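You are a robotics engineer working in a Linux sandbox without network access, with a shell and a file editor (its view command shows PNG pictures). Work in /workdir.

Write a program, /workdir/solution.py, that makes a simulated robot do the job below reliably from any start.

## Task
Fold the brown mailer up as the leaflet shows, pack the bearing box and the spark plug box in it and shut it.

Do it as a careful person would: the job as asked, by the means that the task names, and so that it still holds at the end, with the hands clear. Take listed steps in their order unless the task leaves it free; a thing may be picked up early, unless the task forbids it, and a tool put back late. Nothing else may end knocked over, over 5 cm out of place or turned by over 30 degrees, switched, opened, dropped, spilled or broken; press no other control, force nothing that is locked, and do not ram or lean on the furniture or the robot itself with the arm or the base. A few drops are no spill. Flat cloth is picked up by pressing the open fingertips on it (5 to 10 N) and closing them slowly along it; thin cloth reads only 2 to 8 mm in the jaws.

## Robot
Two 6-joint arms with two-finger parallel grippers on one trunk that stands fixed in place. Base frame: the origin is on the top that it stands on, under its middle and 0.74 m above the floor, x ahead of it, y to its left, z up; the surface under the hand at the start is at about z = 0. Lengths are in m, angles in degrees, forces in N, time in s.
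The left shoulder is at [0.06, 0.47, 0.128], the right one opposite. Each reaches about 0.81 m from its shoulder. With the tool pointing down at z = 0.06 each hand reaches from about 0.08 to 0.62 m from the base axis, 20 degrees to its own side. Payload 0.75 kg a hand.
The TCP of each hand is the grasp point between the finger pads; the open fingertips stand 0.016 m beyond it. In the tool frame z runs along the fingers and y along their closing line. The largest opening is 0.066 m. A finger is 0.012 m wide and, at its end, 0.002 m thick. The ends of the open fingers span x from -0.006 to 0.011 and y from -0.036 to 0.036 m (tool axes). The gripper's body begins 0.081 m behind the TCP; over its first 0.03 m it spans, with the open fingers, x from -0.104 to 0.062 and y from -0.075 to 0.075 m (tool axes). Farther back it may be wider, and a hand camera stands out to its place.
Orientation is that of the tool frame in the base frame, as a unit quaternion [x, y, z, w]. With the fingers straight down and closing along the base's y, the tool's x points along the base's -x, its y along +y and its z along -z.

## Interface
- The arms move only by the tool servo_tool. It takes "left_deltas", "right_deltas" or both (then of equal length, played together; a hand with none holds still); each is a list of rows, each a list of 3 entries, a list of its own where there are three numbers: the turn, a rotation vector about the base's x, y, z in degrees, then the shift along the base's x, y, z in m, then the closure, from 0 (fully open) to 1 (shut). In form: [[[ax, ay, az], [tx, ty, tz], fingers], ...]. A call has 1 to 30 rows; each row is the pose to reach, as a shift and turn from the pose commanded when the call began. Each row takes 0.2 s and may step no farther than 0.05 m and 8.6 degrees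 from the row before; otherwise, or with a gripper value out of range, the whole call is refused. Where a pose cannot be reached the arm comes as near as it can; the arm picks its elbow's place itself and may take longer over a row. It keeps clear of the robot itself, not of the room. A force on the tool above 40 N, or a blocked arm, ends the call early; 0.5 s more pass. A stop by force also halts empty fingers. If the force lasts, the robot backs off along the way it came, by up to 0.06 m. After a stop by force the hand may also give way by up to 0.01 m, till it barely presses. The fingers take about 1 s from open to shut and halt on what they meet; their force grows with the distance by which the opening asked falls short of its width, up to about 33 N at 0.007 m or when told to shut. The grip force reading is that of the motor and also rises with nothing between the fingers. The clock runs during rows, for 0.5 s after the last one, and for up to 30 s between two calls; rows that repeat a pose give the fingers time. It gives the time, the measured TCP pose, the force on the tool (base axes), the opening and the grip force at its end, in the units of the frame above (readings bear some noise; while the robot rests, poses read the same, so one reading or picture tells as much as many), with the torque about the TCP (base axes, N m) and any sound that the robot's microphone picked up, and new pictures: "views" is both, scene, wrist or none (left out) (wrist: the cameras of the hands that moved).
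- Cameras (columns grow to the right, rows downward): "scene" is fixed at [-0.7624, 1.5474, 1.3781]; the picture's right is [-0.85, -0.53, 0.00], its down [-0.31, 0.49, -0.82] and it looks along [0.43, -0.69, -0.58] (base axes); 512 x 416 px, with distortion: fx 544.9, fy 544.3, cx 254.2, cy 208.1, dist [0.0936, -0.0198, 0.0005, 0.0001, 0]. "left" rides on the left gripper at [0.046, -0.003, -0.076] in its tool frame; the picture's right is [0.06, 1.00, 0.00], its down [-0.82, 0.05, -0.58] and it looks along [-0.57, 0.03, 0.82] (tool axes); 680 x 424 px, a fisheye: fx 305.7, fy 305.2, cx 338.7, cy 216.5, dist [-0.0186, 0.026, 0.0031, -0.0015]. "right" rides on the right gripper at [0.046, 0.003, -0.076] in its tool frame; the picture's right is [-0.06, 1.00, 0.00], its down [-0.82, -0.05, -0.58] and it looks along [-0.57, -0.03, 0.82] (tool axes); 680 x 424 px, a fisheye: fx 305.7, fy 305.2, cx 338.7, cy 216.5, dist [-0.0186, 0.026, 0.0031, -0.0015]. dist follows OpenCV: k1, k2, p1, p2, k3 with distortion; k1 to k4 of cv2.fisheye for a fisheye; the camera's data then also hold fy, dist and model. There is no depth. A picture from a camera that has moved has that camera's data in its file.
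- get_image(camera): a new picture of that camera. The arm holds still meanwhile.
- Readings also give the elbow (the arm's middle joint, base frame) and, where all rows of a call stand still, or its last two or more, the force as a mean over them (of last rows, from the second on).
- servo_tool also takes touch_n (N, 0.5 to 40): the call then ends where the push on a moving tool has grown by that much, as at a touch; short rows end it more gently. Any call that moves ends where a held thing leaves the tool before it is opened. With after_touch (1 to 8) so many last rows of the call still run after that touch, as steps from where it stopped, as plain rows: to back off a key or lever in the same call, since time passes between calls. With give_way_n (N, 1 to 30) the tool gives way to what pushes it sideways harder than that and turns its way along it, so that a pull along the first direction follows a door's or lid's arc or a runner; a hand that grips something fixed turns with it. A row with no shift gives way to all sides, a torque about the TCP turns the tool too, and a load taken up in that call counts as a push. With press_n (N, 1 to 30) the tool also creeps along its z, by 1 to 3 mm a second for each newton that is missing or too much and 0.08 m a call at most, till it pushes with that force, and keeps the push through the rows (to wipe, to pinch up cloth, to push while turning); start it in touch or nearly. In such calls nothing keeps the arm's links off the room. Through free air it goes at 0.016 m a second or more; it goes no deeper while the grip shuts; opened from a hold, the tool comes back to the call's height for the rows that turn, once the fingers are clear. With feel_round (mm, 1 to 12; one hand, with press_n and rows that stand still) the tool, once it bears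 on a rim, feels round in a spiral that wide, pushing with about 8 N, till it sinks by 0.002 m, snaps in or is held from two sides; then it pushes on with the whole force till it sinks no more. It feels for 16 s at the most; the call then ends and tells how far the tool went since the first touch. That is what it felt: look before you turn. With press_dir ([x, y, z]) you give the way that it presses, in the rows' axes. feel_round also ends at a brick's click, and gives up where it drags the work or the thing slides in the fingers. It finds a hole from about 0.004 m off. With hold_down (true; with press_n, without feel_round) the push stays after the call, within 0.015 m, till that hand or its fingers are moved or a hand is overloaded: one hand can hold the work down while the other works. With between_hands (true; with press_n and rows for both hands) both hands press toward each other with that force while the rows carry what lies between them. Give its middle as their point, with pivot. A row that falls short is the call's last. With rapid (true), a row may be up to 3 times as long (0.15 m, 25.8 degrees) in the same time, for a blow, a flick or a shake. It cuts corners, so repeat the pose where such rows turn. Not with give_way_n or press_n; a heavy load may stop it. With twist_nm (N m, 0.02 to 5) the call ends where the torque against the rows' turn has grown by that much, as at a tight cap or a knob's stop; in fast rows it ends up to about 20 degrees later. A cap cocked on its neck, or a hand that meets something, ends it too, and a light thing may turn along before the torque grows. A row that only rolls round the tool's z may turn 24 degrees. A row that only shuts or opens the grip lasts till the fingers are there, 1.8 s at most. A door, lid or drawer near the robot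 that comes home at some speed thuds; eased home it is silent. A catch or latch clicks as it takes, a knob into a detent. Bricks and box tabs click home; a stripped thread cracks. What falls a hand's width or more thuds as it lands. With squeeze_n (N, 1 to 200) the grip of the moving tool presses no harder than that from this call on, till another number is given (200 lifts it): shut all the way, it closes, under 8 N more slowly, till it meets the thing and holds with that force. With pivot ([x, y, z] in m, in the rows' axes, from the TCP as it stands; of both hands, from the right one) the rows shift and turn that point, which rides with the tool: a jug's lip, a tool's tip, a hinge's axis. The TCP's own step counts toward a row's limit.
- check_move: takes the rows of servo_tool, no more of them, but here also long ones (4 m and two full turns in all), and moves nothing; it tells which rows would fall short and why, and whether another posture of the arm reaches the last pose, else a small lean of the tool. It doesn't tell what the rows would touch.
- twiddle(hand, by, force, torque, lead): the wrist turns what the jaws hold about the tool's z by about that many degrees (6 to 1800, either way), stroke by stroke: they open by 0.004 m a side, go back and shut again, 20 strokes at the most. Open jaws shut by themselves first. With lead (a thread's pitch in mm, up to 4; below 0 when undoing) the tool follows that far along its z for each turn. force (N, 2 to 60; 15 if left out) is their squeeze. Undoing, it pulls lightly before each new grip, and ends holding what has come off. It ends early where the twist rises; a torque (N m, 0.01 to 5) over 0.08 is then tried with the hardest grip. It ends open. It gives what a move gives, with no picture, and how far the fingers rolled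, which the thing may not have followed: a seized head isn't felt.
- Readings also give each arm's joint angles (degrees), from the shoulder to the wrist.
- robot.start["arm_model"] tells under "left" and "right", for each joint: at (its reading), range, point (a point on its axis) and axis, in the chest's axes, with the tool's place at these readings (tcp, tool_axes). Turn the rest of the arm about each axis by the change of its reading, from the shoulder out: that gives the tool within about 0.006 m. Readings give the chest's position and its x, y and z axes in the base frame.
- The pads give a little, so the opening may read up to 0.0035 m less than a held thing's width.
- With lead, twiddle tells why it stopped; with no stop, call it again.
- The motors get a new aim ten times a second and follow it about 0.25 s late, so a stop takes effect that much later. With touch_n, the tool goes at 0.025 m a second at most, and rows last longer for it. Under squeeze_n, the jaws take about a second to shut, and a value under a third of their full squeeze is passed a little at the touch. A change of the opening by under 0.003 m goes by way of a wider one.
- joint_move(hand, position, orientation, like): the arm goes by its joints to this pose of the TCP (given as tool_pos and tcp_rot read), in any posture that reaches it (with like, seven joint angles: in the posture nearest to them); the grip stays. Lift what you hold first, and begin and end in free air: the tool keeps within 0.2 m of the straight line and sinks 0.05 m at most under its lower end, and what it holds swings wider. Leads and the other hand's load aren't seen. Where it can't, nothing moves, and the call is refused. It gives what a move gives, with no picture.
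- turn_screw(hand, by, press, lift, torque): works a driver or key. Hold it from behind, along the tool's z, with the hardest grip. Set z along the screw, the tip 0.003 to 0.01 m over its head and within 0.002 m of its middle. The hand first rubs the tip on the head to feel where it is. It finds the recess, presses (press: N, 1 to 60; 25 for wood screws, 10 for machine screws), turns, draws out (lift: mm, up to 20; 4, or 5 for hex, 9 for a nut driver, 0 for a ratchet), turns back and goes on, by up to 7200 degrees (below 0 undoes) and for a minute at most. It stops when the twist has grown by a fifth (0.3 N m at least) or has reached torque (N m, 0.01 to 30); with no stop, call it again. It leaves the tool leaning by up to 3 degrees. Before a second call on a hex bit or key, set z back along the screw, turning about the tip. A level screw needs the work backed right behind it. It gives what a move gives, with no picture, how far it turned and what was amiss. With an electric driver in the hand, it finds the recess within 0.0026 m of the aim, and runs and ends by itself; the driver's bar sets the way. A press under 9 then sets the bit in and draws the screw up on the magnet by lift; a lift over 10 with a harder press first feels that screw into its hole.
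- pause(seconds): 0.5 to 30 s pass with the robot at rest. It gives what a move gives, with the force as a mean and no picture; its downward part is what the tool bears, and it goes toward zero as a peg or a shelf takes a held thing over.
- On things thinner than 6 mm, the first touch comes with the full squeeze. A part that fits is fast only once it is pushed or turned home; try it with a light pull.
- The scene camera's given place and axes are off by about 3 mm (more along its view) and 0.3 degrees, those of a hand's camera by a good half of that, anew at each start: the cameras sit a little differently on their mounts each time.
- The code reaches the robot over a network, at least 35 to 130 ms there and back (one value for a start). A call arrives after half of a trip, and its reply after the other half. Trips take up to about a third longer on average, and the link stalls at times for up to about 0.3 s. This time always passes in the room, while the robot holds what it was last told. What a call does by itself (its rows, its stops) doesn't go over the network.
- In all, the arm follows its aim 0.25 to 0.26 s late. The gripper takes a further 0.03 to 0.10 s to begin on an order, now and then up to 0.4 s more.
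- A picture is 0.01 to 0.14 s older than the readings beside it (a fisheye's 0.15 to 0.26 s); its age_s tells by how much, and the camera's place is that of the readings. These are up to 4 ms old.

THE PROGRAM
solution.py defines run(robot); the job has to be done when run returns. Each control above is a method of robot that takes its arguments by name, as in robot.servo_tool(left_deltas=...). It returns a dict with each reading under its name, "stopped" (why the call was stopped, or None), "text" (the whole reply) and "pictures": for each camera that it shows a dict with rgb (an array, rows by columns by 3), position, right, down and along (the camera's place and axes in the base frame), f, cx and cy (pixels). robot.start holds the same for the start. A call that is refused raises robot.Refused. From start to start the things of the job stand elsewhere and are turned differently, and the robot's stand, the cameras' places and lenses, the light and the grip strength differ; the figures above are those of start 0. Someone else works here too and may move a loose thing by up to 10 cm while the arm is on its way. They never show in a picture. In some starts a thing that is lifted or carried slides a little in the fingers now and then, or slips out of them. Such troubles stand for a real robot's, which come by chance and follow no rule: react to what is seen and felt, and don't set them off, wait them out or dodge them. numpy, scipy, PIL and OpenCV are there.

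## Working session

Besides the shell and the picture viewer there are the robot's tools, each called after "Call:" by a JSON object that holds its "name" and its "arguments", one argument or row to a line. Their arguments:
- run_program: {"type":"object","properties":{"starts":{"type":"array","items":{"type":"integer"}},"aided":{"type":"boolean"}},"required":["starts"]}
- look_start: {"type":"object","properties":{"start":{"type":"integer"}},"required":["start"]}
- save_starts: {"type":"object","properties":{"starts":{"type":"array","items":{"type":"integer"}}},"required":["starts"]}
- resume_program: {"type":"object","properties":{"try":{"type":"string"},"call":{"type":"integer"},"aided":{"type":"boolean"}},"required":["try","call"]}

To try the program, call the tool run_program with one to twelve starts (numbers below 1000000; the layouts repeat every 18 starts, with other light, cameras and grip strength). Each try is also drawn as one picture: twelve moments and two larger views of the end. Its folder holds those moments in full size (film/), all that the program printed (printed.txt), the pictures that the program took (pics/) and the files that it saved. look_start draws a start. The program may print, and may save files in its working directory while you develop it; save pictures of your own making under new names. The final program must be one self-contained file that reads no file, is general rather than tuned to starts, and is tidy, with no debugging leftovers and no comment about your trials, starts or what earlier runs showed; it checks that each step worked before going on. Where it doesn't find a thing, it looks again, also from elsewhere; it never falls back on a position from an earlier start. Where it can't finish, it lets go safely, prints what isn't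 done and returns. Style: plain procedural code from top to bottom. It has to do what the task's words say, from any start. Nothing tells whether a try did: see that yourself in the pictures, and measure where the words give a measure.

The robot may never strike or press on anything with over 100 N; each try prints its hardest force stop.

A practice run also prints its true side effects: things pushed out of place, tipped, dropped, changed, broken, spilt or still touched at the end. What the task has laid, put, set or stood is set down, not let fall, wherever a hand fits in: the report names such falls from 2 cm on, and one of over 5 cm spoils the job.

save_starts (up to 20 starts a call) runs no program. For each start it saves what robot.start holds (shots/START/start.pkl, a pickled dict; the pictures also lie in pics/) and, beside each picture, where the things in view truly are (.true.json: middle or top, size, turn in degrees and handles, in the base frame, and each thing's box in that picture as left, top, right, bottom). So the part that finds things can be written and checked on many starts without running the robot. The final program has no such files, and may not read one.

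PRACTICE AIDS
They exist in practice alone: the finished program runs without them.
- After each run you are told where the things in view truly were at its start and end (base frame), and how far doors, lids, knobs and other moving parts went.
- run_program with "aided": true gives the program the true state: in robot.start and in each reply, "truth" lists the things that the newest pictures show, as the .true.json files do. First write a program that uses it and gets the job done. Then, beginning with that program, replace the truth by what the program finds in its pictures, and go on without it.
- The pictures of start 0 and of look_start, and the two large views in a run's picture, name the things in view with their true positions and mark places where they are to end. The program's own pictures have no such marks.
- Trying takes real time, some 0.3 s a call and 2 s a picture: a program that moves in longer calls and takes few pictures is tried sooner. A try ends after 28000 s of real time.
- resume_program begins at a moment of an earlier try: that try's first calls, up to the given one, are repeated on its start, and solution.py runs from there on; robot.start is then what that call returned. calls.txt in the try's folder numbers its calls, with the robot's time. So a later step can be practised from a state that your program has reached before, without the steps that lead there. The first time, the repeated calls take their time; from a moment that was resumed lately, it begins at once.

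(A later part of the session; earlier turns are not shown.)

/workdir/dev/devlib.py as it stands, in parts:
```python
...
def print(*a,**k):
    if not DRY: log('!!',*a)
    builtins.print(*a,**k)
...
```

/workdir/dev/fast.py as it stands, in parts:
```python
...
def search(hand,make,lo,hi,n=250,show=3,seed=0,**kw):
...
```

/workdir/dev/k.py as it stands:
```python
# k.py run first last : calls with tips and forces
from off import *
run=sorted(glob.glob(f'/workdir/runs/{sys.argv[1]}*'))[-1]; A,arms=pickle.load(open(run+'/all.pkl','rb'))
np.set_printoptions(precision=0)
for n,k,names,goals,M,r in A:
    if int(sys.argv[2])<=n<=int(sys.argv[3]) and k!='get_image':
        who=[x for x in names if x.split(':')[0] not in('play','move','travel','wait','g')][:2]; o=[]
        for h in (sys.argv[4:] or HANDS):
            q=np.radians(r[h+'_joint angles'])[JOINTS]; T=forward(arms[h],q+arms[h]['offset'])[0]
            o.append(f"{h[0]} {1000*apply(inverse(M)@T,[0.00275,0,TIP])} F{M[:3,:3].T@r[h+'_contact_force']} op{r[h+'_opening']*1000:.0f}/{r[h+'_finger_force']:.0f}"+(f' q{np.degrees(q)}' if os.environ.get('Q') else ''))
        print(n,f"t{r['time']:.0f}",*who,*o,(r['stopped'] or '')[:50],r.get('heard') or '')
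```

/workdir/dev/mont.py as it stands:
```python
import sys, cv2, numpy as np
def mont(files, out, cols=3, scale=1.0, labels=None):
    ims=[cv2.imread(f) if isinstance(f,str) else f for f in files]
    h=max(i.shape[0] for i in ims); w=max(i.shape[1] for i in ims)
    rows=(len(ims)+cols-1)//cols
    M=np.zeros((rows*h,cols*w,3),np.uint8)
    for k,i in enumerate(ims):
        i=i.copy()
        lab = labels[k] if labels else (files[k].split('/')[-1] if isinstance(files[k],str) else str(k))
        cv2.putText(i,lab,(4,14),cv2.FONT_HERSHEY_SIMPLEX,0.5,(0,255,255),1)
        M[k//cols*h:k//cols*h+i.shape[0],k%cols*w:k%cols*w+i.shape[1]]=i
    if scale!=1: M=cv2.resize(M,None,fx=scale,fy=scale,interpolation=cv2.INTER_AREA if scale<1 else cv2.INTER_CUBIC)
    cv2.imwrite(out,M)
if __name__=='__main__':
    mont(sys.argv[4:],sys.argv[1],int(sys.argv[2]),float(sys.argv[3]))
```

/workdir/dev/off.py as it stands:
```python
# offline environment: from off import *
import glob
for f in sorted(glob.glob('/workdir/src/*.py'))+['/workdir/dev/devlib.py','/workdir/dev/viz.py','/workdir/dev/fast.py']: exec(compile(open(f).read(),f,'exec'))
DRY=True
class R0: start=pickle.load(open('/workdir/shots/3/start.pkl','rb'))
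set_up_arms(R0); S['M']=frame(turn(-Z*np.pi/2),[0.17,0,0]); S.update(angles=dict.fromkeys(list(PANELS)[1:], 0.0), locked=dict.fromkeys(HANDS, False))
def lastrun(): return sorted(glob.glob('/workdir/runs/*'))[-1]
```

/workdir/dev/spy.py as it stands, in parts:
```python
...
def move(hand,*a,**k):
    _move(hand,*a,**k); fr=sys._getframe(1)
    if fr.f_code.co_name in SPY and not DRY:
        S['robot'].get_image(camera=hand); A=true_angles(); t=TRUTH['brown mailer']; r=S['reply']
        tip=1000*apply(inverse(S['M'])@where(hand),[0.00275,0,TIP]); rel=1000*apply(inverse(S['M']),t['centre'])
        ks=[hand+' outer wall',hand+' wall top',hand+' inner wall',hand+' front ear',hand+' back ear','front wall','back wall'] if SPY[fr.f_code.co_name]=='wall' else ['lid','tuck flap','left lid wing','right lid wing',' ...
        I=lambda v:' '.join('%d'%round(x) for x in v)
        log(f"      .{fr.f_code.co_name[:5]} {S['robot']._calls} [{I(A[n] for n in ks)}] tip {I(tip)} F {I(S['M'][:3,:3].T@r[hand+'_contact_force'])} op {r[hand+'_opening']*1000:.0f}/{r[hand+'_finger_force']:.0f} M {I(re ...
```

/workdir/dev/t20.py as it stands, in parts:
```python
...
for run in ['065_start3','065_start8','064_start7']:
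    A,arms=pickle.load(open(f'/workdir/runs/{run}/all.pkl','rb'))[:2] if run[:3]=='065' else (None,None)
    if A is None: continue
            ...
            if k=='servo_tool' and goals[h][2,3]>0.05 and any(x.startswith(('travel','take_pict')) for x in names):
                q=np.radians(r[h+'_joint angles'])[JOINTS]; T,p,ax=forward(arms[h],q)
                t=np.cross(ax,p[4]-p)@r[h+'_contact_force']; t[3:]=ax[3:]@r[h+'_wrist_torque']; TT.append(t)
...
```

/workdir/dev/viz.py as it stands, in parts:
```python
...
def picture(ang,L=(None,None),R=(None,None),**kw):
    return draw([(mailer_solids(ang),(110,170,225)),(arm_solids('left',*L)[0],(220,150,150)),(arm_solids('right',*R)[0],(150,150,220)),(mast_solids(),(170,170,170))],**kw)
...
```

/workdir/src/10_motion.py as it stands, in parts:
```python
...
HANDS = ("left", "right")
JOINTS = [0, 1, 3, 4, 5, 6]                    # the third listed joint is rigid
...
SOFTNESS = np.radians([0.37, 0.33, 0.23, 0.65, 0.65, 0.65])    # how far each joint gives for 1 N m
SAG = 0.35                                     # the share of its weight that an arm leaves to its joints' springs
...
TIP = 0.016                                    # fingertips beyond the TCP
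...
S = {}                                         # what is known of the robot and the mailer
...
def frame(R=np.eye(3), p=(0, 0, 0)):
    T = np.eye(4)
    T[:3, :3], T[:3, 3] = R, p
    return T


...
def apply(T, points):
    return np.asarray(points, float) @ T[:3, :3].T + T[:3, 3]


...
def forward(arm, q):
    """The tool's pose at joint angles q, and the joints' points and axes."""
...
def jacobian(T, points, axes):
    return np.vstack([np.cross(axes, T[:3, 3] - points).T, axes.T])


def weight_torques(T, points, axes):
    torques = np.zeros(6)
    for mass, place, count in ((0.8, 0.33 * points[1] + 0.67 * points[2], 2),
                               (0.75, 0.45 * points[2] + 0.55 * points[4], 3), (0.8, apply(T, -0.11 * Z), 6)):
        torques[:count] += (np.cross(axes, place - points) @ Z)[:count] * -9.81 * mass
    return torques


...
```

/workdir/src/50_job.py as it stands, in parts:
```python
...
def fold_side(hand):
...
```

```bash
cd /workdir; for k in 0 1 5 8 9; do echo "## $k"; sed -n '1,/lock the right side fold_side/p' runs/066_start$k/log.txt | grep -v "^>" | grep -v "look_at_box\|genexpr" | sed 's/ t=[0-9]* r=[0-9]*//' | cut -c1-120; done | tr '\n' '|' | sed 's/|##/\n##/g'; for k in 2 3; do echo "## $k";  grep -v "^>\|^!!" runs/066_start$k/log.txt| grep -v "look_at_box\|genexpr" | sed 's/ t=[0-9]* r=[0-9]*//; s/slide_blank n=//' | cut -c1-110 | tr '\n' '|'; done
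```

```text
## 0|left [ 0.3  0.9 -1.2 -2.6  1.9  1.5] [1.6 1.8 0.8 1.3] [(284, 0.22), (259, 0.29), (267, 0.25), (257, 0.28)]|right [ 0.3 -0.3  0.5  1.2 -1.6 -0.5] [0.7 1.4 1.1 1. ] [(310, 0.27), (284, 0.26), (299, 0.27), (253, 0.23)]|slide_blank n=56 (110,52,-91) |    66  stopped in row 6 (left hand): the force on the tool passed its limit at 40 N (the readings are from after the |!! fold the back wall: stopped in row 6 (left hand): the force on the tool passed its limit at 40 N (the readings are fr|carry_out n=76 (108,63,-92) |lift_edge n=90 (106,64,-93) lid=3|lift_edge n=99 (105,64,-94) lid=14|start_back_wall n=114 (106,64,-94) bw=31|slide_blank n=124 (211,47,-91) |lift_edge n=141 (215,47,-93) fw=4 bw=29|lift_edge n=153 (216,47,-94) fw=25|raise_front_wall n=168 (215,48,-94) fw=86 lfe=-14 rfe=-14|raise_back_wall n=189 (215,49,-94) bw=84 lbe=-3 rbe=-3|slide_blank n=200 (251,1,-91) |fold_ear n=221 (251,1,-91) bw=72 rbe=87|fold_ear n=242 (251,2,-91) fw=77 rfe=86|fold_ear n=263 (251,2,-91) lbe=86|fold_ear n=282 (251,1,-91) lfe=89|erect_wall n=299 (251,2,-91) fw=87|erect_wall n=324 (250,2,-91) bw=85
## 1|left [ 0.6 -0.7  0.9  1.3 -1.9 -0.7] [0.9 2.4 1.5 2.4] [(252, 0.24), (286, 0.23), (300, 0.25), (242, 0.2)]|right [ 1.4 -0.1  0.7 -1.3 -2.1  3.8] [1.1 2.4 1.7 3.8] [(204, 0.31), (216, 0.4), (137, 0.32), (156, 0.33)]|slide_blank n=41 (131,-2,-89) |slide_blank n=50 (112,52,-89) |lift_edge n=65 (108,53,-91) |lift_edge n=75 (107,53,-91) lid=11|start_back_wall n=92 (108,53,-91) bw=32|slide_blank n=102 (208,49,-90) |lift_edge n=121 (211,49,-92) fw=19 bw=28|raise_front_wall n=136 (211,48,-92) fw=86 lfe=-13 rfe=-13|raise_back_wall n=157 (211,50,-92) bw=84 lbe=-4 rbe=-4|slide_blank n=168 (248,5,-91) |fold_ear n=189 (248,6,-91) bw=72 rbe=91|fold_ear n=208 (248,6,-91) fw=78 rfe=85|fold_ear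 n=228 (248,6,-91) bw=69 lbe=88|fold_ear n=249 (247,6,-91) lfe=86|erect_wall n=266 (248,6,-91) fw=87|erect_wall n=290 (247,6,-91) bw=85
## 5|left [ 2.2 -0.6  0.5 -4.  -2.   4.3] [2.4 2.9 1.5 2. ] [(208, 0.25), (159, 0.28), (142, 0.24), (219, 0.31)]|right [-0.6  0.6 -0.4  0.8  1.1 -1.6] [1.2 2.3 1.4 0.8] [(248, 0.23), (190, 0.19), (196, 0.22), (262, 0.24)]|slide_blank n=57 (207,-33,48) |slide_blank n=68 (183,-50,8) |slide_blank n=80 (153,-45,-49) |slide_blank n=89 (135,-14,-76) |slide_blank n=98 (134,-2,-88) |slide_blank n=107 (110,48,-89) |lift_edge n=122 (109,46,-90) lid=13|start_back_wall n=139 (110,46,-90) bw=31|slide_blank n=149 (209,49,-91) |lift_edge n=164 (214,48,-94) fw=14 bw=28|raise_front_wall n=179 (213,49,-94) fw=86 lfe=-14 rfe=-14|raise_back_wall n=200 (212,48,-94) bw=85 lbe=-5 rbe=-5|slide_blank n=211 (251,0,-92) |fold_ear n=230 (256,1,-89) bw=74 rbe=81 rlw=13|fold_ear n=251 (257,2,-89) fw=76 rfe=89|fold_ear n=272 (257,1,-89) bw=72 lbe=92|fold_ear n=292 (257,2,-89) fw=79 lfe=88|erect_wall n=308 (258,1,-89) fw=87|erect_wall n=331 (259,0,-89) bw=85
## 8|left [-0.9 -1.2  0.8  3.8 -1.4  2.3] [ 1.4  2.1 45.1  2.1] [(100, 0.28), (119, 0.24), (38, 1.09), (86, 0.23)]|right [-0.2 -1.   1.2  4.2 -2.7 -0.1] [1.9 4.1 1.8 2.2] [(189, 0.41), (160, 0.46), (133, 0.34), (138, 0.33)]|slide_blank n=57 (182,38,172) |slide_blank n=69 (132,31,-129) |slide_blank n=78 (131,7,-101) |slide_blank n=87 (130,-0,-92) |slide_blank n=96 (112,47,-90) |lift_edge n=110 (111,44,-91) lid=8|start_back_wall n=125 (111,44,-91) bw=32 lid=12|slide_blank n=135 (211,48,-91) |lift_edge n=152 (214,49,-93) fw=14 bw=29|raise_front_wall n=167 (214,49,-93) fw=81 lfe=-14 rfe=-14|raise_back_wall n=188 (212,50,-93) bw=86 lbe=-10 rbe=-10|slide_blank n=199 (251,1,-91) |fold_ear n=218 (252,-1,-91) bw=71 rbe=90|fold_ear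 n=238 (254,-2,-91) fw=77 rfe=90|fold_ear n=259 (254,-2,-91) lbe=85|fold_ear n=279 (254,-2,-91) lfe=87|erect_wall n=295 (254,-4,-91) fw=87|erect_wall n=320 (254,-5,-91) bw=87
## 9|left [ 0.6 -0.1 -0.  -0.5 -1.  -1.4] [1.5 0.9 1.  1.1] [(287, 0.21), (302, 0.26), (238, 0.21), (221, 0.24)]|right [ 1.2  0.4 -0.  -1.3 -1.6  3.7] [0.9 1.4 1.4 1.2] [(266, 0.23), (226, 0.24), (240, 0.23), (286, 0.25)]|slide_blank n=27 (135,-12,-78) |slide_blank n=36 (133,-2,-88) |slide_blank n=45 (112,49,-89) |lift_edge n=59 (110,50,-90) lid=3|lift_edge n=69 (109,50,-91) lid=16|start_back_wall n=86 (110,50,-91) bw=30|slide_blank n=96 (210,49,-91) |lift_edge n=113 (214,48,-94) fw=16 bw=27|raise_front_wall n=127 (214,48,-94) fw=84 lfe=-13 rfe=-13|raise_back_wall n=146 (212,48,-93) bw=86 lbe=-5 rbe=-5|slide_blank n=157 (251,1,-92) |fold_ear n=176 (254,4,-89) bw=74 rbe=79|fold_ear n=195 (254,4,-89) fw=76 rfe=88|fold_ear n=215 (254,4,-89) lbe=88|fold_ear n=234 (254,3,-89) lfe=90|erect_wall n=250 (254,3,-89) fw=87|erect_wall n=273 (254,4,-89) bw=86|## 2
left [ 0.2  0.  -0.9 -1.5  1.8  1.8] [1.8 2.9 1.9 1.1] [(138, 0.27), (102, 0.28), (93, 0.24), (128, 0.32)]|right [ 0.2 -0.2  0.2 -0.1 -0.1  0.1] [1.5 0.7 1.6 1.3] [(280, 0.22), (289, 0.23), (214, 0.19), (250, 0.16)]|    51  stopped in row 4 (left hand): the force on the tool passed its limit at 54 N (the readings are from af|carry_out n=61 (183,63,112) |    65  stopped in row 5 (left hand): the force on the tool passed its limit at 47 N (the readings are from af|carry_out n=75 (188,54,111) |87 (186,39,157) |98 (151,41,-155) |109 (131,12,-100) |118 (130,-0,-91) |127 (112,49,-91) |lift_edge n=142 (110,47,-92) |lift_edge n=151 (108,47,-93) lid=11|start_back_wall n=167 (110,47,-93) bw=33|    170  stopped in row 5 (left hand): the force on the tool passed its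 limit at 49 N (the readings are from a|carry_out n=178 (110,38,-92) |    181  stopped in row 5 (left hand): the force on the tool passed its limit at 52 N (the readings are from a|carry_out n=189 (110,28,-91) |    192  stopped in row 5 (left hand): the force on the tool passed its limit at 48 N (the readings are from a|carry_out n=200 (110,20,-91) bw=31|    203  stopped in row 5 (left hand): the force on the tool passed its limit at 47 N (the readings are from a|carry_out n=211 (110,10,-90) |END 215 real 404 cpu 7|## 3
left [ 0.   0.1  0.5  0.6 -1.4  3.1] [0.4 0.7 0.9 0.7] [(279, 0.23), (240, 0.2), (241, 0.21), (231, 0.23)]|right [-0.6 -1.   0.9  2.6 -0.7  0.4] [0.4 1.7 1.5 1.2] [(288, 0.28), (281, 0.29), (265, 0.28), (214, 0.27)]|54 (116,56,-102) |63 (115,56,-101) |72 (114,57,-101) |81 (113,57,-101) |90 (113,57,-101) |99 (113,57,-101) |108 (113,57,-101) |117 (113,57,-101) |126 (113,57,-101) |carry_out n=134 (113,57,-101) |143 (112,57,-101) |152 (112,57,-101) |161 (112,57,-101) |170 (112,57,-101) |179 (112,57,-101) |188 (112,57,-101) |197 (112,57,-101) |206 (112,57,-101) |215 (112,57,-101) |carry_out n=223 (112,57,-101) |232 (112,57,-101) |241 (112,57,-101) |250 (112,57,-100) |259 (112,57,-100) |268 (112,57,-100) |277 (111,57,-100) |286 (111,57,-100) |295 (111,57,-100) |304 (111,57,-100) |carry_out n=312 (111,57,-100) |321 (111,57,-100) |330 (115,52,-92) |    340  stopped in row 8 (left hand): the force on the tool passed its limit at 40 N (the readings are from a|carry_out n=350 (114,60,-93) |END 354 real 571 cpu 11|
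```

```bash
cd /workdir/dev; Q=1 python3 k.py 066_start2 119 122 left | cut -c1-120;  Q=1 python3 k.py 066_start2 168 171 left | cut -c1-130; Q=1 python3 k.py 066_start2 201 204 left | cut -c1-130;echo; grep -n "stopped" ../runs/066_start{0,5,9}/log.txt | grep -v "held\|!!" | cut -c1-70;  Q=1 python3 k.py 066_start0 330 335 right | cut -c1-130; echo; Q=1 python3 k.py 066_start3 55 60 | cut -c1-190
```

```text
119 t272 slide_blank:637 place:653 l [-176.    0.   59.] F[ 0. -1. -2.] op0/18 q[  74.  -10.  134.    6.   44. -121.]  
120 t274 go:635 slide_blank:638 l [-175.    0.   11.] F[-3.  0.  1.] op0/18 q[  74.   -3.  138.    7.   33. -122.]  
121 t275 go:635 slide_blank:639 l [-176.   -1.    6.] F[-8. -3. 21.] op0/18 q[  74.   -2.  139.    8.   31. -123.]  
122 t278 go:635 slide_blank:640 l [-226.  -22.    6.] F[-5.  7. 12.] op0/17 q[  76.  -12.  150.    6.   29. -119.]  
168 t407 slide_blank:637 place:653 l [-176.   -1.   61.] F[ 2. -1. -1.] op0/18 q[  74.  -20.  142.    6.   45. -120.]  
169 t409 go:635 slide_blank:638 l [-176.   -0.   11.] F[-4. -2. -2.] op0/18 q[  74.  -12.  147.    7.   32. -122.]  
170 t410 go:635 slide_blank:639 l [-177.   -0.    7.] F[-3. -2. -0.] op0/0 q[  74.  -11.  148.    8.   31. -122.] stopped in row 5
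171 t412 withdraw:570 carry_out:1094 l [-173.    0.    9.] F[ 2. -0.  1.] op25/0 q[  74.  -11.  148.    8.   31. -122.]  
201 t480 slide_blank:637 place:653 l [-176.   -1.   60.] F[ 2. -0.  0.] op0/19 q[  77.  -15.  138.    6.   44. -117.]  
202 t482 go:635 slide_blank:638 l [-176.   -0.   11.] F[-4. -0.  0.] op0/18 q[  78.   -7.  143.    6.   32. -117.]  
203 t484 go:635 slide_blank:639 l [-176.   -1.    7.] F[-2. -1. -1.] op0/0 q[  78.   -7.  143.    6.   31. -118.] stopped in row 5
204 t486 withdraw:570 carry_out:1094 l [-173.   -2.   10.] F[ 3.  0. -1.] op25/0 q[  78.   -7.  143.    6.   30. -118.]  

../runs/066_start0/log.txt:13:    66  stopped in row 6 (left hand): th
../runs/066_start0/log.txt:41:    333  stopped in row 9 (right hand): 
../runs/066_start0/log.txt:45:    353  stopped in row 9 (right hand): 
../runs/066_start0/log.txt:52:    399  stopped in row 9 (right hand): 
../runs/066_start0/log.txt:57:    427  stopped in row 9 (right hand): 
../runs/066_start5/log.txt:91:    486  stopped in row 3 (right hand): 
../runs/066_start5/log.txt:100:    514  stopped in row 3 (right hand):
../runs/066_start9/log.txt:88:    440  stopped in row 3 (right hand): 
../runs/066_start9/log.txt:97:    469  stopped in row 3 (right hand): 
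330 t960 lift_edge:672 raise_side:816 r [218.  -1.  77.] F[ 1. -2.  0.] op30/0 q[ 38.  -5. 127.  27.  58.  21.]  
331 t962 lift_edge:673 raise_side:816 r [219.  -1.  14.] F[ 2. -3. -0.] op30/0 q[ 38.   3. 132.  33.  46.  12.]  
332 t963 settle:293 lift_edge:674 r [218.  -0.  13.] F[1. 1. 0.] op30/0 q[ 37.   3. 132.  33.  46.  12.]  
333 t965 lift_edge:675 raise_side:816 r [213.  -1.   8.] F[-5.  0. -3.] op34/0 q[ 38.   5. 132.  34.  44.  13.] stopped in row 9 (
334 t968 take_up_again:198 r [215.  -0.   7.] F[-5.  5.  1.] op31/0 q[ 38.   5. 132.  33.  44.  13.]  
335 t969 withdraw:570 carry_out:1094 r [216.   0.   7.] F[-5.  5.  0.] op31/0 q[ 38.   4. 132.  33.  44.  13.]  

55 t111 slide_blank:637 place:653 l [-119.  -85.   60.] F[-2. -0.  2.] op0/19 q[  92.  -14.  136.   -1.   47. -101.] r [106. 180.  62.] F[-6.  2.  3.] op0/17 q[  59.   15.  101.    5.   54. 
56 t113 go:635 slide_blank:638 l [-119.  -86.   12.] F[ 2. -1. -2.] op0/19 q[  92.   -7.  141.   -1.   35. -101.] r [109. 178.  12.] F[ 6. -3.  1.] op0/17 q[  59.   19.  106.    6.   46. -13
57 t115 go:635 slide_blank:639 l [-123.  -86.    2.] F[-1.  1. 13.] op0/19 q[  92.   -6.  142.   -1.   34. -101.] r [110. 178.   5.] F[ 8. -2. 13.] op0/17 q[  59.   20.  106.    6.   45. -13
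58 t116 go:635 slide_blank:640 l [-122.  -90.    3.] F[-2.  2.  8.] op0/19 q[  93.   -6.  142.   -2.   33. -100.] r [109. 178.   5.] F[ 5.  2. 11.] op0/17 q[  59.   20.  106.    6.   45. -13
59 t118 go:635 slide_blank:641 l [-119.  -91.   15.] F[ 2. -1. -2.] op0/19 q[ 93.  -8. 141.  -2.  36. -99.] r [109. 174.  12.] F[-7.  3. -2.] op0/17 q[  60.   19.  106.    6.   46. -137.]  
60 t120 go:635 slide_blank:642 l [-119.  -90.   61.] F[4. 0. 0.] op0/19 q[  93.  -15.  136.   -1.   47. -100.] r [109. 175.  55.] F[-11.   4.  -0.] op0/17 q[  60.   15.  102.    5.   54. -13
```

```bash
cd /workdir/dev; cat > t22.py <<'E'
from off import *
def replay(run,ck,fn,last,hand):
    A,arms=pickle.load(open(f'/workdir/runs/{run}/all.pkl','rb')); D={a[0]:a[5] for a in A}
    d=pickle.load(open(f'/workdir/runs/{run}/ck_{ck}.pkl','rb')); S.update(d); n=[d['calls']]
    class Rb:
        def servo_tool(s,**k):
            n[0]+=1; r=D[n[0]]; arm=S[hand]; q=np.radians(r[hand+'_joint angles'])[JOINTS]; T,p,ax=forward(arm,q)
            tau=(arm['aim']-q)/SOFTNESS+SAG*weight_torques(T,p,ax); J=jacobian(T,p,ax)
            rows=k.get(hand+'_deltas')
            print(n[0],'aim-q',np.degrees(arm['aim']-q).round(2),'F model',np.linalg.solve(J.T,-tau)[:3].round(0),'read',r[hand+'_contact_force'],(r['stopped'] or '')[:20])
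            if n[0]>=last:
                for row in rows: print('    ',np.round(row[0],2),np.round(np.array(row[1])*1000,1))
                C=J[:3]@np.diag(SOFTNESS)@J[:3].T; w,V=np.linalg.eigh(C); print('stiff',(1e-3/w).round(1),V[:,0]); raise StopIteration
            return r
    S['robot']=Rb()
    try: fn()
    except StopIteration: pass
replay('066_start2',167,raise_front_wall,170,'left')
replay('066_start0',324,lambda:fold_side('right'),333,'right')
E
python3 t22.py 2>&1 | cut -c1-170; python3 - <<'E'
import pickle
A,_=pickle.load(open('/workdir/runs/066_start2/all.pkl','rb'))
print([a[5] for a in A if a[0]==170][0])
E
```

```text
168 aim-q [-0.16 -0.29 -0.01  0.01 -0.69 -0.21] F model [-3. -4.  6.] read [-0.8, -1.7, -0.8] 
169 aim-q [ 0.25 -0.47 -0.11 -0.3  -0.47  0.61] F model [11. -0.  1.] read [-2.0, 3.8, -1.7] 
170 aim-q [ 0.24  0.96  0.28 -0.26 -1.18  0.47] F model [ 8.  8. 23.] read [-1.5, 3.0, -0.4] stopped in row 5 (le
     [ 1.22  0.38 -0.  ] [-1.7  5.4 -9.1]
     [ 1.55  0.45 -0.  ] [ -2.    6.8 -13. ]
     [1.88 0.52 0.  ] [ -2.4   8.2 -16.8]
     [1.88 0.52 0.  ] [ -2.4   8.2 -16.8]
     [0.98 0.2  0.01] [ -1.    4.1 -11.8]
stiff [5.4 1.9 0.6] [-0.054  0.556  0.829]
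325 aim-q [-0.06 -0.86 -0.06  0.12 -0.17 -0.25] F model [1. 8. 3.] read [0.2, 3.4, -0.7] 
326 aim-q [-0.08 -0.74 -0.09  0.11 -0.14 -0.22] F model [0. 7. 3.] read [1.3, 2.1, -0.4] 
327 aim-q [-0.06 -0.73 -0.12  0.1  -0.11 -0.18] F model [0. 6. 2.] read [0.4, 3.2, -1.3] 
328 aim-q [-0.07 -0.73 -0.15 -0.01 -0.09 -0.16] F model [1. 6. 2.] read [0.2, 2.1, -0.3] 
329 aim-q [-0.07 -0.71 -0.17 -0.01 -0.07 -0.13] F model [0. 5. 1.] read [-0.1, 3.4, -0.3] 
330 aim-q [-0.22 -0.37 -0.02  0.36 -0.32 -0.15] F model [1. 4. 5.] read [-2.3, -1.3, 0.1] 
331 aim-q [-0.23 -0.21 -0.29  0.25 -0.09 -0.04] F model [-4. -0.  3.] read [-3.5, -1.5, -0.4] 
332 aim-q [-0.15 -0.51 -0.07  0.31 -0.1   0.09] F model [2. 2. 1.] read [0.5, -1.4, 0.3] 
333 aim-q [ 1.21 -0.13 -1.24  1.83 -0.92 -1.24] F model [ -6. -16.  15.] read [0.5, 4.9, -2.6] stopped in row 9 (ri
     [-0.6   0.84 -0.11] [-3.3 -2.7 -7.9]
     [-0.67  0.91 -0.08] [ -3.6  -3.  -10.2]
     [-0.75  0.99 -0.06] [ -3.9  -3.2 -12.5]
     [-0.82  1.06 -0.04] [ -4.2  -3.5 -14.8]
     [-0.2   0.35 -0.31] [  1.3   3.6 -10.7]
     [-0.15  0.31 -0.32] [  1.4   6.  -10.5]
     [-0.1   0.27 -0.32] [  1.5   8.4 -10.3]
     [-0.05  0.24 -0.32] [  1.6  10.8 -10.1]
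     [ 1.13 -1.03 -0.34] [ 4.  14.3 -1. ]
     [ 1.44 -1.21 -0.36] [ 4.4 16.3  0.4]
     [ 1.74 -1.38 -0.38] [ 4.8 18.3  1.8]
     [ 2.05 -1.55 -0.39] [ 5.1 20.3  3.2]
     [ 2.36 -1.72 -0.41] [ 5.5 22.3  4.6]
     [ 2.36 -1.72 -0.41] [ 5.5 22.3  4.6]
     [ 1.45 -0.71 -0.09] [ 1.5 18.3 -1.6]
stiff [3.3 1.1 0.6] [-0.201 -0.656  0.728]
{'stopped': 'stopped in row 5 (left hand): the force on the tool passed its limit at 49 N (the readings are from after the stop); the commanded pose is now the measured one', 'time': 410.2, 'left_tool_pos': [0.115, 0.227, 0.0199], 'left_tcp_rot': [0.99, -0.089, 0.006, 0.113], 'left_contact_force': [-1.5, 3.0, -0.4], 'left_wrist_torque': [-0.3, -0.08, 0.11], 'left_opening': 0.0, 'left_finger_force': 0.4, 'left_joint angles': [74.1, -11.0, 0.0, 147.9, 7.7, 31.1, -122.4], 'left_elbow': [0.0601, 0.4691, 0.4343], 'right_tool_pos': [0.0989, -0.135, 0.0202], 'right_tcp_rot': [0.992, 0.083, 0.007, -0.098], 'right_contact_force': [1.2, 1.4, 4.1], 'right_wrist_torque': [-0.17, 0.02, 0.0], 'right_opening': 0.0, 'right_finger_force': 18.1, 'right_joint angles': [82.5, 4.2, 0.0, 129.4, 2.7, 35.3, -109.2], 'right_elbow': [0.0709, -0.389, 0.4231], "left joints allow a turn about the tool's z of": [50.0, -290.0], "right joints allow a turn about the tool's z of": [280.0, -60.0], 'chest position': [0.0, -0.0001, 0.128], 'chest axes': [[1.0, 0.0, 0.0], [0.0, 1.0, 0.0], [0.0, 0.0, 1.0]], 'stops so far': '3, the hardest at 54 N', 'stopped in row 5 (left hand)': 'the force on the tool passed its limit at 49 N (the readings are from after the stop); the commanded pose is now the measured one'}
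```

```bash
cd /workdir/dev; cat > t23.py <<'E'
from off import *
def low(T,op): return min(apply(T,[x,s*(op/2+0.002),TIP])[2] for x in(-0.003,0.0085) for s in(-1,1))*1000
for run in sorted(glob.glob('/workdir/runs/066*')):
    A,arms=pickle.load(open(run+'/all.pkl','rb'))
    for h in HANDS:
        o=[]
        for n,k,names,goals,M,r in A:
            if k!='servo_tool' or r['stopped']: continue
            q=np.radians(r[h+'_joint angles'])[JOINTS]; T=forward(arms[h],q+arms[h]['offset'])[0]; op=r[h+'_opening']
            nm=' '.join(names); tag=None
            if 'slide_blank:639' in nm: tag='s'
            if 'hold_down:528' in nm or re.search(r'move:\d+ hold_down:(\d+)',nm) and r[h+'_contact_force'][2]>12: tag='h'
            if 'lift_edge:675' in nm and low(T,op)<12 and op>0.02 and op<0.04: tag='e'
            if tag and low(T,op)<15: o.append(f"{tag}{low(T,op)-(0 if tag=='e' else 3):.0f}/{r[h+'_contact_force'][2]:.0f}")
        print(run[-1],h[0],' '.join(o[:26]))
E
python3 t23.py
```

```text
0 l s0/14 h-2/21 h-2/20 s0/20 e-1/2 e-1/2 s-0/10 h-2/21 h-2/23 h-3/21 h-3/20 h-2/20 h-2/22 s-0/13 h-2/21 h-2/23
0 r s-1/10 e-0/4 e-0/0 e-0/6 s-1/11 h-2/21 h-1/16 s-1/12 h-2/21 h-2/22 s-1/7 e5/1 e5/1 e2/0
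1 l s-2/4 s-2/6 h-3/16 s-2/-0 e-2/1 s-1/5 h-2/21 h-2/20 h-2/20 h-2/23 h-2/21 s-1/12 h-2/19 h-2/23 h-1/19 h-1/21
1 r s-1/-2 s-1/18 e0/4 e-1/2 s-0/7 h-1/20 h-1/19 s-1/12 h-1/20 h-1/23 e4/0 e1/2 e2/5 e-0/3 s-1/9 e0/1 e2/3 e1/5 e1/3 e2/2 e1/2
2 l s3/23 s3/13 s3/18 s3/12 s3/21 h4/25
2 r s1/14 s0/17 s1/13 s1/14 s1/14 e2/6 e2/3
3 l s-2/14 s-1/13 s-1/10 s-1/11 s-1/9 s-1/9 s-1/12 s-1/10 s-1/13 s-1/12 s-1/11 s-1/9 s-1/10 s-1/14 s-1/13 s-1/13 s-1/12 s-1/7 s-1/10 s-1/8 s-1/13 s-1/15 s-1/9 s-1/14 s-1/14 s-1/15
3 r s2/17 s2/13 s2/13 s2/12 s1/9 s2/13 s2/12 s1/12 s2/14 s2/12 s1/13 s2/15 s2/13 s1/14 s1/14 s1/16 s2/14 s2/12 s2/9 s2/14 s1/14 s2/12 s1/11 s1/13 s2/8 s2/14
4 l 
4 r 
5 l s2/20 s2/18 s1/20 s2/17 s2/19 s1/18 h3/22 s1/20 e3/8 s1/14 h4/24 h3/25 h3/22 h3/23 h4/24 h2/24 h4/26 h4/22
5 r s-2/6 s-2/6 s-3/6 s-2/8 s-2/7 s-2/10 e-3/2 s-2/10 h-4/20 h-4/19 s-2/8 h-4/17 h-4/20 e-1/2 e-2/-1 e-2/-1
8 l s2/21 s4/19 s2/16 s2/19 s1/22 h4/26 s1/21 e4/8 s1/13 h4/29 h4/23 h4/28 h4/26 h4/26 h3/32
8 r s-2/3 s-3/1 s-2/7 s-2/4 s-2/8 e1/3 s-2/8 h0/20 h-4/16 s-1/5 h-1/19 h-1/22 e1/-0 e0/1 e0/-1
9 l s-0/12 s-0/8 s-0/9 h0/20 s-0/12 e1/2 s0/14 h0/22 h0/18 h0/22 h-0/24 h0/23 h0/18 h0/23 h-0/24
9 r s-2/11 s-2/11 s-2/8 e-3/-0 e-3/-0 s-2/9 h-3/18 h-3/16 s-2/7 h-3/20 h-3/20 e-0/1 e-1/-0 e-0/2
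```

```bash
cd /workdir/dev; cat > rec.py <<'E'
from off import *
def load(f):
    d=pickle.load(open(f,'rb'))
    for p in d['pictures']: p['rgb']=cv2.imdecode(p['rgb'],1)
    return d
def recs(pat,kind=None):
    for f in sorted(glob.glob(f'/workdir/runs/{pat}/rec_*.pkl')):
        d=pickle.load(open(f,'rb'))
        if kind is None or d['kind']==kind:
            for p in d['pictures']: p['rgb']=cv2.imdecode(p['rgb'],1)
            d['file']=f; yield d
E
cat > t24.py <<'E'
from rec import *
import mont
ims=[]
for d in list(recs('066_start[25]','offsets')):
    for h in HANDS:
        P=[p for p in d['pictures'] if p['camera']==h]
        m=np.median([p['rgb'] for p in P],axis=0).astype(np.uint8); m=np.max([p['rgb'] for p in P],axis=0)
        ims.append(cv2.resize(m[120:270,170:510,::-1],None,fx=2,fy=2,interpolation=cv2.INTER_CUBIC))
print({k:v for k,v in P[0].items() if k!='rgb'})
mont.mont(ims,'../view/a.png',2)
E
python3 t24.py
```

```text
{'position': array([ 0.151, -0.23 ,  0.271]), 'right': array([-0.999,  0.042,  0.006]), 'down': array([0.036, 0.76 , 0.649]), 'along': array([ 0.023,  0.648, -0.761]), 'f': 305.7, 'cx': 338.7, 'cy': 216.5, 'fy': 305.2, 'dist': array([-0.019,  0.026,  0.003, -0.002]), 'model': 'fisheye', 'age_s': 0.178, 'camera': 'right', 'q': array([ 1.245, -0.223,  1.914,  0.032,  1.363, -0.349]), 'pose': array([[-0.999,  0.036,  0.024,  0.151],
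       [ 0.043,  0.761,  0.647, -0.23 ],
       [ 0.006,  0.648, -0.762,  0.271],
       [ 0.   ,  0.   ,  0.   ,  1.   ]])}
```

View /workdir/view/a.png

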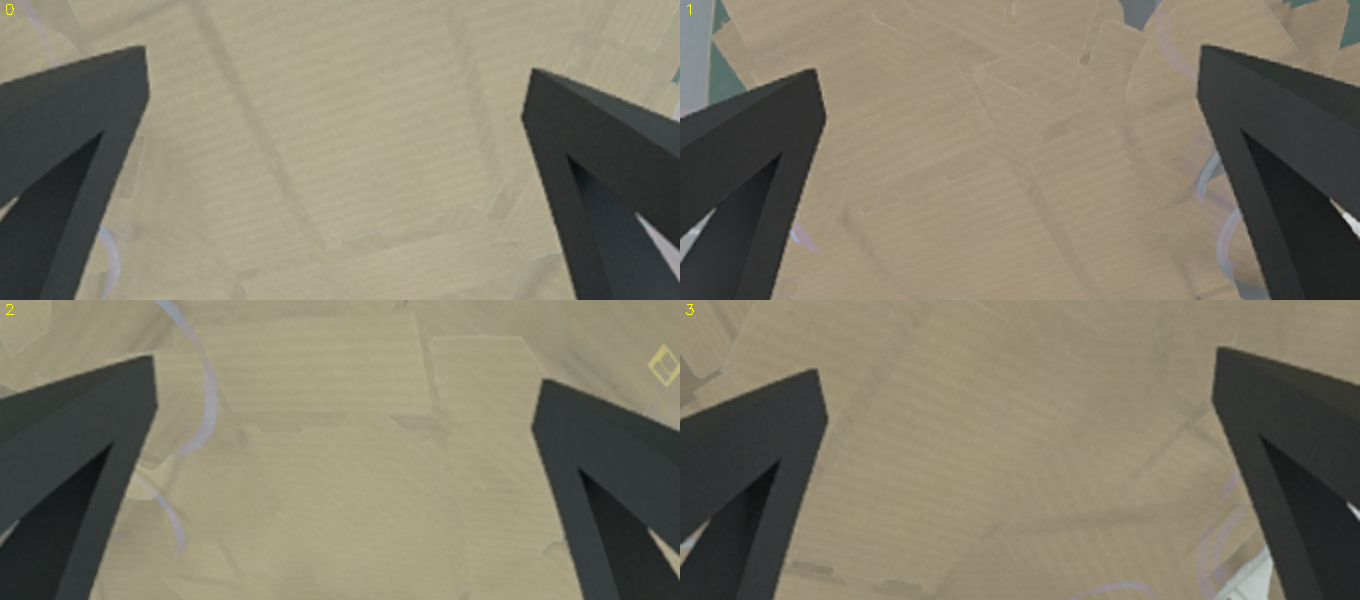

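```bash
cd /workdir; cat > src/30_sight.py <<'E'


# ---------------------------------------------------------------- pictures

FINGER_OUTLINE = np.array([(-8.8, 42.1, 1), (-3, 35, 16), (8.5, 33, 16), (11.2, 34.5, 1)]) / 1000     # of an open fingertip


def project(picture, pose, points):
    """The pixels at which a camera with this pose sees points."""
    x, y, z = np.moveaxis((points - pose[:3, 3]) @ pose[:3, :3], -1, 0)
    k, side = picture["dist"], np.hypot(x, y) + 1e-12
    if picture["model"] == "fisheye":
        angle = np.arctan2(side, z)
        scale = angle * np.polyval([*k[::-1], 1], angle ** 2) / side
    else:
        scale = np.polyval([k[1], k[0], 1], (side / z) ** 2) / z
    return np.stack([picture["f"] * x * scale + picture["cx"], picture["fy"] * y * scale + picture["cy"]], axis=-1)


def sample(image, pixels):
    return map_coordinates(image, [pixels[..., 1], pixels[..., 0]], order=1, mode="nearest")


def normals_of(pixels, ahead):
    along = ahead - pixels
    return along[:, ::-1] * (1, -1) / (np.linalg.norm(along, axis=1, keepdims=True) + 1e-9)


def peaks(strength, steps):
    """For each row of strength, the step at which it peaks and the peak's height."""
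    height = strength.max(axis=1)
    near = np.abs(np.arange(len(steps)) - strength.argmax(axis=1)[:, None]) < 5
    weight = near * np.maximum(strength - 0.5 * height[:, None], 0) + 1e-12
    return weight @ steps / weight.sum(axis=1), height


def fit(misses, begin, prior, tolerance, rounds=4):
    """The values near begin that make misses(values) small, with little regard for those beyond the tolerance.
    prior tells how far each value is likely to lie from zero."""
    values = np.array(begin, float)
    for _ in range(rounds):
        miss_now = misses(values)
        J = np.array([misses(values + step) - miss_now for step in 1e-4 * np.diag(prior)]).T / 1e-4
        weighted = J.T / (1 + (miss_now / tolerance) ** 2)
        values -= prior * np.linalg.solve(weighted @ J + np.eye(len(values)), weighted @ miss_now + values / prior)
    return values


def fit_mount(hand, pictures):
    """Correct the place of a hand's camera by where it sees the fingertips, which are dark in every picture."""
    brightest = cv2.GaussianBlur(np.max([picture["rgb"].mean(axis=2) for picture in pictures], axis=0), (0, 0), 0.7)
    outlines = (FINGER_OUTLINE, (FINGER_OUTLINE * (1, -1, 1))[::-1])
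    points, ahead = (np.concatenate([np.linspace(a + (b - a) * begin, b + (b - a) * (begin - 0.4), 10)
                                     for outline in outlines for a, b in zip(outline, outline[1:])]) for begin in (0.2, 0.21))
    shift = np.zeros(3)

    def seen(shift, points):
        return project(pictures[0], frame(p=shift) @ S[hand]["mount"], points)

    for reach in (16, 8, 3):
        pixels, steps = seen(shift, points), np.arange(-reach, reach + 0.1, 0.5)
        normals = normals_of(pixels, seen(shift, ahead))
        inside, outside = (sample(brightest, pixels[:, None] + normals[:, None] * (steps + side)[:, None]) for side in (1, -1))
        found = pixels + normals * peaks(outside - inside, steps)[0][:, None]
        shift = fit(lambda shift: ((seen(shift, points) - found) * normals).sum(axis=1), shift, np.full(3, 0.003), reach / 4)
    S[hand]["mount"] = frame(p=shift) @ S[hand]["mount"]
    return shift, ((seen(0 * shift, points) - found) * normals).sum(axis=1)
E
cd dev; cat > t25.py <<'E'
from rec import *
touch={'0l':-2,'0r':-1.7,'1l':-2,'1r':-1,'2l':3.5,'2r':1,'3l':-1,'3r':1.8,'5l':3,'5r':-3.5,'8l':3.5,'8r':-2,'9l':0,'9r':-2.7}
R=[];SH=[]
for d in recs('066*','offsets'):
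    for h in HANDS:
        S[h]=dict(d['S'][h]); P=[p for p in d['pictures'] if p['camera']==h]
        sh,r=fit_mount(h,P); k=d['file'].split('/')[3][-1]+h[0]; R.append(r); SH.append(sh*1000)
        print(k,(sh*1000).round(1),touch.get(k),np.abs(r).max().round(1),r.reshape(6,10)[:,[0,-1]].round(1).tolist() if k[0] in'08' else '')
print(np.mean(SH,0),np.std(SH,0)); print(np.mean(R,0).reshape(6,10)[:,[0,4,-1]].round(1))
E
python3 t25.py
```

```text
0l [  0.6   1.  -20.6] -2 3.2 [[0.6, -1.4], [0.8, -2.6], [1.1, -2.3], [2.0, -1.5], [-0.3, 0.5], [0.5, -2.1]]
0r [ 2.7  1.7 -7.2] -1.7 3.1 [[3.0, 0.1], [2.1, -1.9], [1.6, 3.0], [-2.8, -2.2], [0.3, -2.4], [-0.0, 0.4]]
1l [-1.1  1.5  3.5] -2 4.0 
1r [ 2.3 -3.8 -3.4] -1 3.1 
2l [-4.8 -1.7 -4.6] 3.5 3.5 
2r [ 1.3  0.8 -5. ] 1 3.4 
3l [  3.6   2.  -12. ] -1 3.4 
3r [ 1.5 -2.4 -9. ] 1.8 4.3 
4l [-0.4  2.1 -3.1] None 4.0 
4r [  0.7   0.2 -11.5] None 4.0 
5l [-1.1 -2.5 -4.4] 3 4.1 
5r [-0.2  0.4 -9.7] -3.5 5.1 
8l [-0.6 -5.3 -4.6] 3.5 3.2 [[0.2, 0.4], [-1.7, 0.7], [0.2, -2.6], [-0.2, -1.4], [-2.1, 2.0], [0.6, -1.8]]
8r [ 0.6 -0.1  9.2] -2 3.5 [[-2.6, 1.9], [0.1, 3.4], [-0.4, 0.4], [-3.5, -0.1], [-1.5, 3.3], [3.0, -2.5]]
9l [ 4.1 -1.6 -5.1] 0 3.1 
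9r [ 2.3 -0.9 -9.9] -2.7 3.7 
[ 0.713 -0.535 -6.085] [2.104 2.122 6.421]
[[-0.1  0.2 -0.4]
 [-0.8 -0.7 -0.5]
 [ 0.3 -0.6 -0.1]
 [ 0.1 -0.3 -0.3]
 [-0.2 -0.2 -0.1]
 [-0.5 -0.4 -0.2]]
```

```bash
cd /workdir/dev; cat > t26.py <<'E'
from rec import *
import mont
ims=[]
for d in list(recs('066_start[2]','offsets')):
    for h in HANDS:
        P=[p for p in d['pictures'] if p['camera']==h]; m=np.max([p['rgb'] for p in P],axis=0)
        im=cv2.resize(m[120:270,170:510,::-1],None,fx=2,fy=2,interpolation=cv2.INTER_CUBIC); print(d['S'][h]['mount'].round(4))
        for s in(1,-1):
            q=project(P[0],d['S'][h]['mount'],FINGER_OUTLINE*(1,s,1)); cv2.polylines(im,[((q-(170,120))*2).astype(np.int32)],False,(0,0,255))
        ims.append(im)
mont.mont(ims,'../view/a.png',2)
E
python3 t26.py
```

```text
[[ 0.06  -0.816 -0.575  0.046]
 [ 0.998  0.05   0.033 -0.003]
 [ 0.002 -0.576  0.818 -0.076]
 [ 0.     0.     0.     1.   ]]
[[-0.058 -0.817 -0.574  0.046]
 [ 0.998 -0.048 -0.034  0.002]
 [ 0.    -0.575  0.818 -0.076]
 [ 0.     0.     0.     1.   ]]
```

View /workdir/view/a.png

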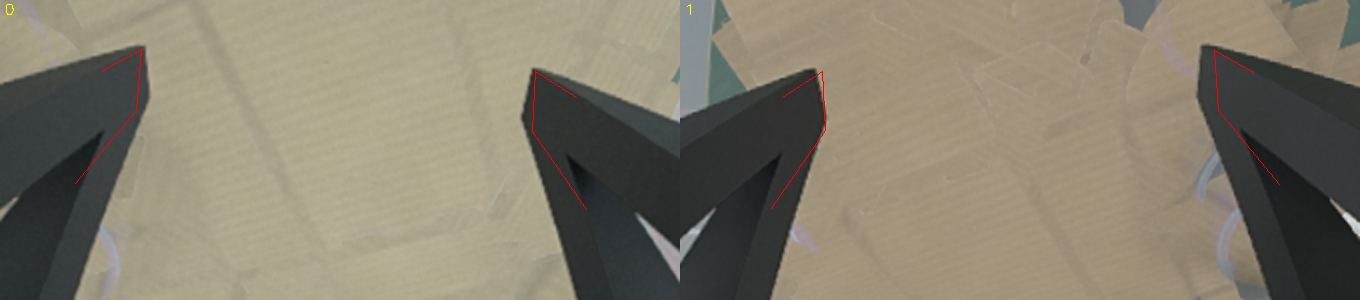

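```bash
cd /workdir/dev; cat > t25.py <<'E'
from rec import *
import off
from scipy.optimize import least_squares
touch={'0l':-2,'0r':-1.7,'1l':-2,'1r':-1,'2l':3.5,'2r':1,'3l':-1,'3r':1.8,'5l':3,'5r':-3.5,'8l':3.5,'8r':-2,'9l':0,'9r':-2.7}
D=[]
for d in recs('066*','offsets'):
    for h in HANDS:
        P=[p for p in d['pictures'] if p['camera']==h]
        D.append((d['file'].split('/')[3][-1]+h[0],P[0],d['S'][h]['mount'],cv2.GaussianBlur(np.max([p["rgb"].mean(axis=2) for p in P], axis=0), (0, 0), 0.7)))
def pts(O,b):
    return np.concatenate([np.linspace(a+(c-a)*b,c+(c-a)*(b-0.4),10) for o in (O,(O*(1,-1,1))[::-1]) for a,c in zip(o,o[1:])])
def outline(x): return np.c_[x.reshape(4,2),[1,16,16,1]]/1000
x=np.array([-11,45,-3.5,33.5,6,32,9,31.5]); SH=np.zeros((len(D),3))
for reach in (14,10,6,3,3):
    F=[]
    for (k,p,m,im),sh in zip(D,SH):
        C=frame(p=sh/1000)@m; px=project(p,C,pts(outline(x),0.2)); n=normals_of(px,project(p,C,pts(outline(x),0.21))); st=np.arange(-reach,reach+.1,.5)
        i,o=(sample(im,px[:,None]+n[:,None]*(st+s)[:,None]) for s in(1,-1)); F.append((px+n*peaks(o-i,st)[0][:,None],n))
    def res(v):
        P_=pts(outline(v[:8]),0.2)
        return np.concatenate([((project(p,frame(p=sh/1000)@m,P_)-f)*n).sum(1) for (k,p,m,im),sh,(f,n) in zip(D,v[8:].reshape(-1,3),F)]+[v[8:]*0.1])
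    so=least_squares(res,np.r_[x,SH.ravel()],loss='cauchy',f_scale=reach/4); x=so.x[:8]; SH=so.x[8:].reshape(-1,3); print(x.round(1),np.median(abs(so.fun)).round(2))
for (k,*_),sh,r in zip(D,SH,so.fun[:60*len(D)].reshape(-1,60)): print(k,sh.round(1),touch.get(k),abs(r).max().round(1))
E
python3 t25.py
```

```text
[-98.8 167.6 -12.3  32.   11.3  28.6   1.   33.6] 2.18
[-3377.7  5046.7    22.6    28.9    18.8    27.7    -0.2    29.6] 2.66
[-93150.6 137870.7     47.6     37.1     21.9     28.1    -31.6     38.8] 1.91
[-39354.   58679.8     -4.6     19.5     21.8     28.     -34.9     40.5] 1.31
[-83900.7 125932.2    -89.5     -6.2     20.9     27.8    -32.      40.2] 1.19
0l [ 0.7 -1.1 -1.2] -2 5.7
0r [ -2.2  -0.2 -11.6] -1.7 4.3
1l [ 0.3 -2.7  0.2] -2 4.4
1r [-2.1 -0.1 -3.3] -1 5.3
2l [4.8 0.2 7.8] 3.5 5.2
2r [5.1 2.1 5.3] 1 3.6
3l [-4.2  1.5 -4.5] -1 4.9
3r [-0.4  1.4 -4. ] 1.8 5.4
4l [-0.7 -1.2 -0.2] None 4.0
4r [ 1.7  0.5 -0.9] None 5.4
5l [-2.5 -4.3  8.3] 3 4.7
5r [1.3 0.2 5.5] -3.5 5.1
8l [ -1.6   2.2 -15.7] 3.5 3.7
8r [ 2.   0.5 10.9] -2 5.2
9l [1.1 0.1 2.2] 0 4.9
9r [-1.6  0.   1.3] -2.7 3.9
```

```bash
cd /workdir/dev; sed -n '1,/^x=np/p' t25.py > t26.py; cat >> t26.py <<'E'
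k,p,m,im=D[4]; px=project(p,m,pts(outline(x),0.2)); n=normals_of(px,project(p,m,pts(outline(x),0.21))); st=np.arange(-14,14.1,2)
for j in (0,15,25,35): print(px[j],n[j],sample(im,px[:,None]+n[:,None]*st[:,None])[j].round())
E
python3 t26.py
```

```text
[461.318 221.121] [-0.772  0.635] [44. 43. 43. 43. 42. 42. 41. 42. 47. 47. 49. 49. 48. 49. 49.]
[432.868 173.811] [-0.998 -0.063] [ 50.  51.  51.  50.  51.  51.  51.  53. 119. 162. 161. 160. 159. 160. 161.]
[440.395 168.349] [ 0.671 -0.742] [67. 51. 51. 51. 51. 52. 52. 52. 52. 52. 52. 52. 56. 70. 94.]
[238.634 156.463] [-0.647 -0.763] [159. 157. 145. 102.  75.  68.  67.  66.  67.  65.  66.  65.  66.  69.  75.]
```

```bash
cd /workdir/dev; sed -i 's/x=np.array(\[-11,45,-3.5,33.5,6,32,9,31.5\])/x=np.array([11.2,41,8.5,34,-2,33,-8.8,33])/' t25.py; python3 t25.py
```

```text
[ 6.5 60.9  9.  33.1 -1.3 33.2 -9.4 35.8] 0.16
[10.6 45.9  9.1 33.  -1.2 33.  -7.1 34.8] 0.13
[ 7.6 57.7  9.1 33.1 -1.2 33.  -7.4 34.9] 0.13
[ 9.7 48.9  9.1 33.  -1.2 33.  -7.4 34.9] 0.12
[ 7.7 56.9  9.1 33.  -1.2 33.  -7.4 34.9] 0.13
0l [ 0.2 -0.8 -2.3] -2 0.7
0r [-1.6  0.5  1.1] -1.7 0.6
1l [-0.1 -2.4  1.5] -2 0.4
1r [ 1.1 -0.1  2.4] -1 0.5
2l [ 0.2  0.1 -2.2] 3.5 0.5
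2r [-0.1  2.  -2.1] 1 0.5
3l [-0.8  0.9  0.8] -1 0.5
3r [ 1.2  1.4 -1.4] 1.8 0.6
4l [ 0.2 -1.1 -2.2] None 0.4
4r [ 0.3  0.8 -0.3] None 0.6
5l [ 1.  -1.2 -0.9] 3 0.4
5r [-1.1  0.   1.8] -3.5 0.6
8l [-1.2  0.4  1.4] 3.5 0.4
8r [-0.4  0.   4.4] -2 0.5
9l [ 1.8  0.9 -1. ] 0 0.8
9r [-0.5  0.   0.5] -2.7 0.4
```

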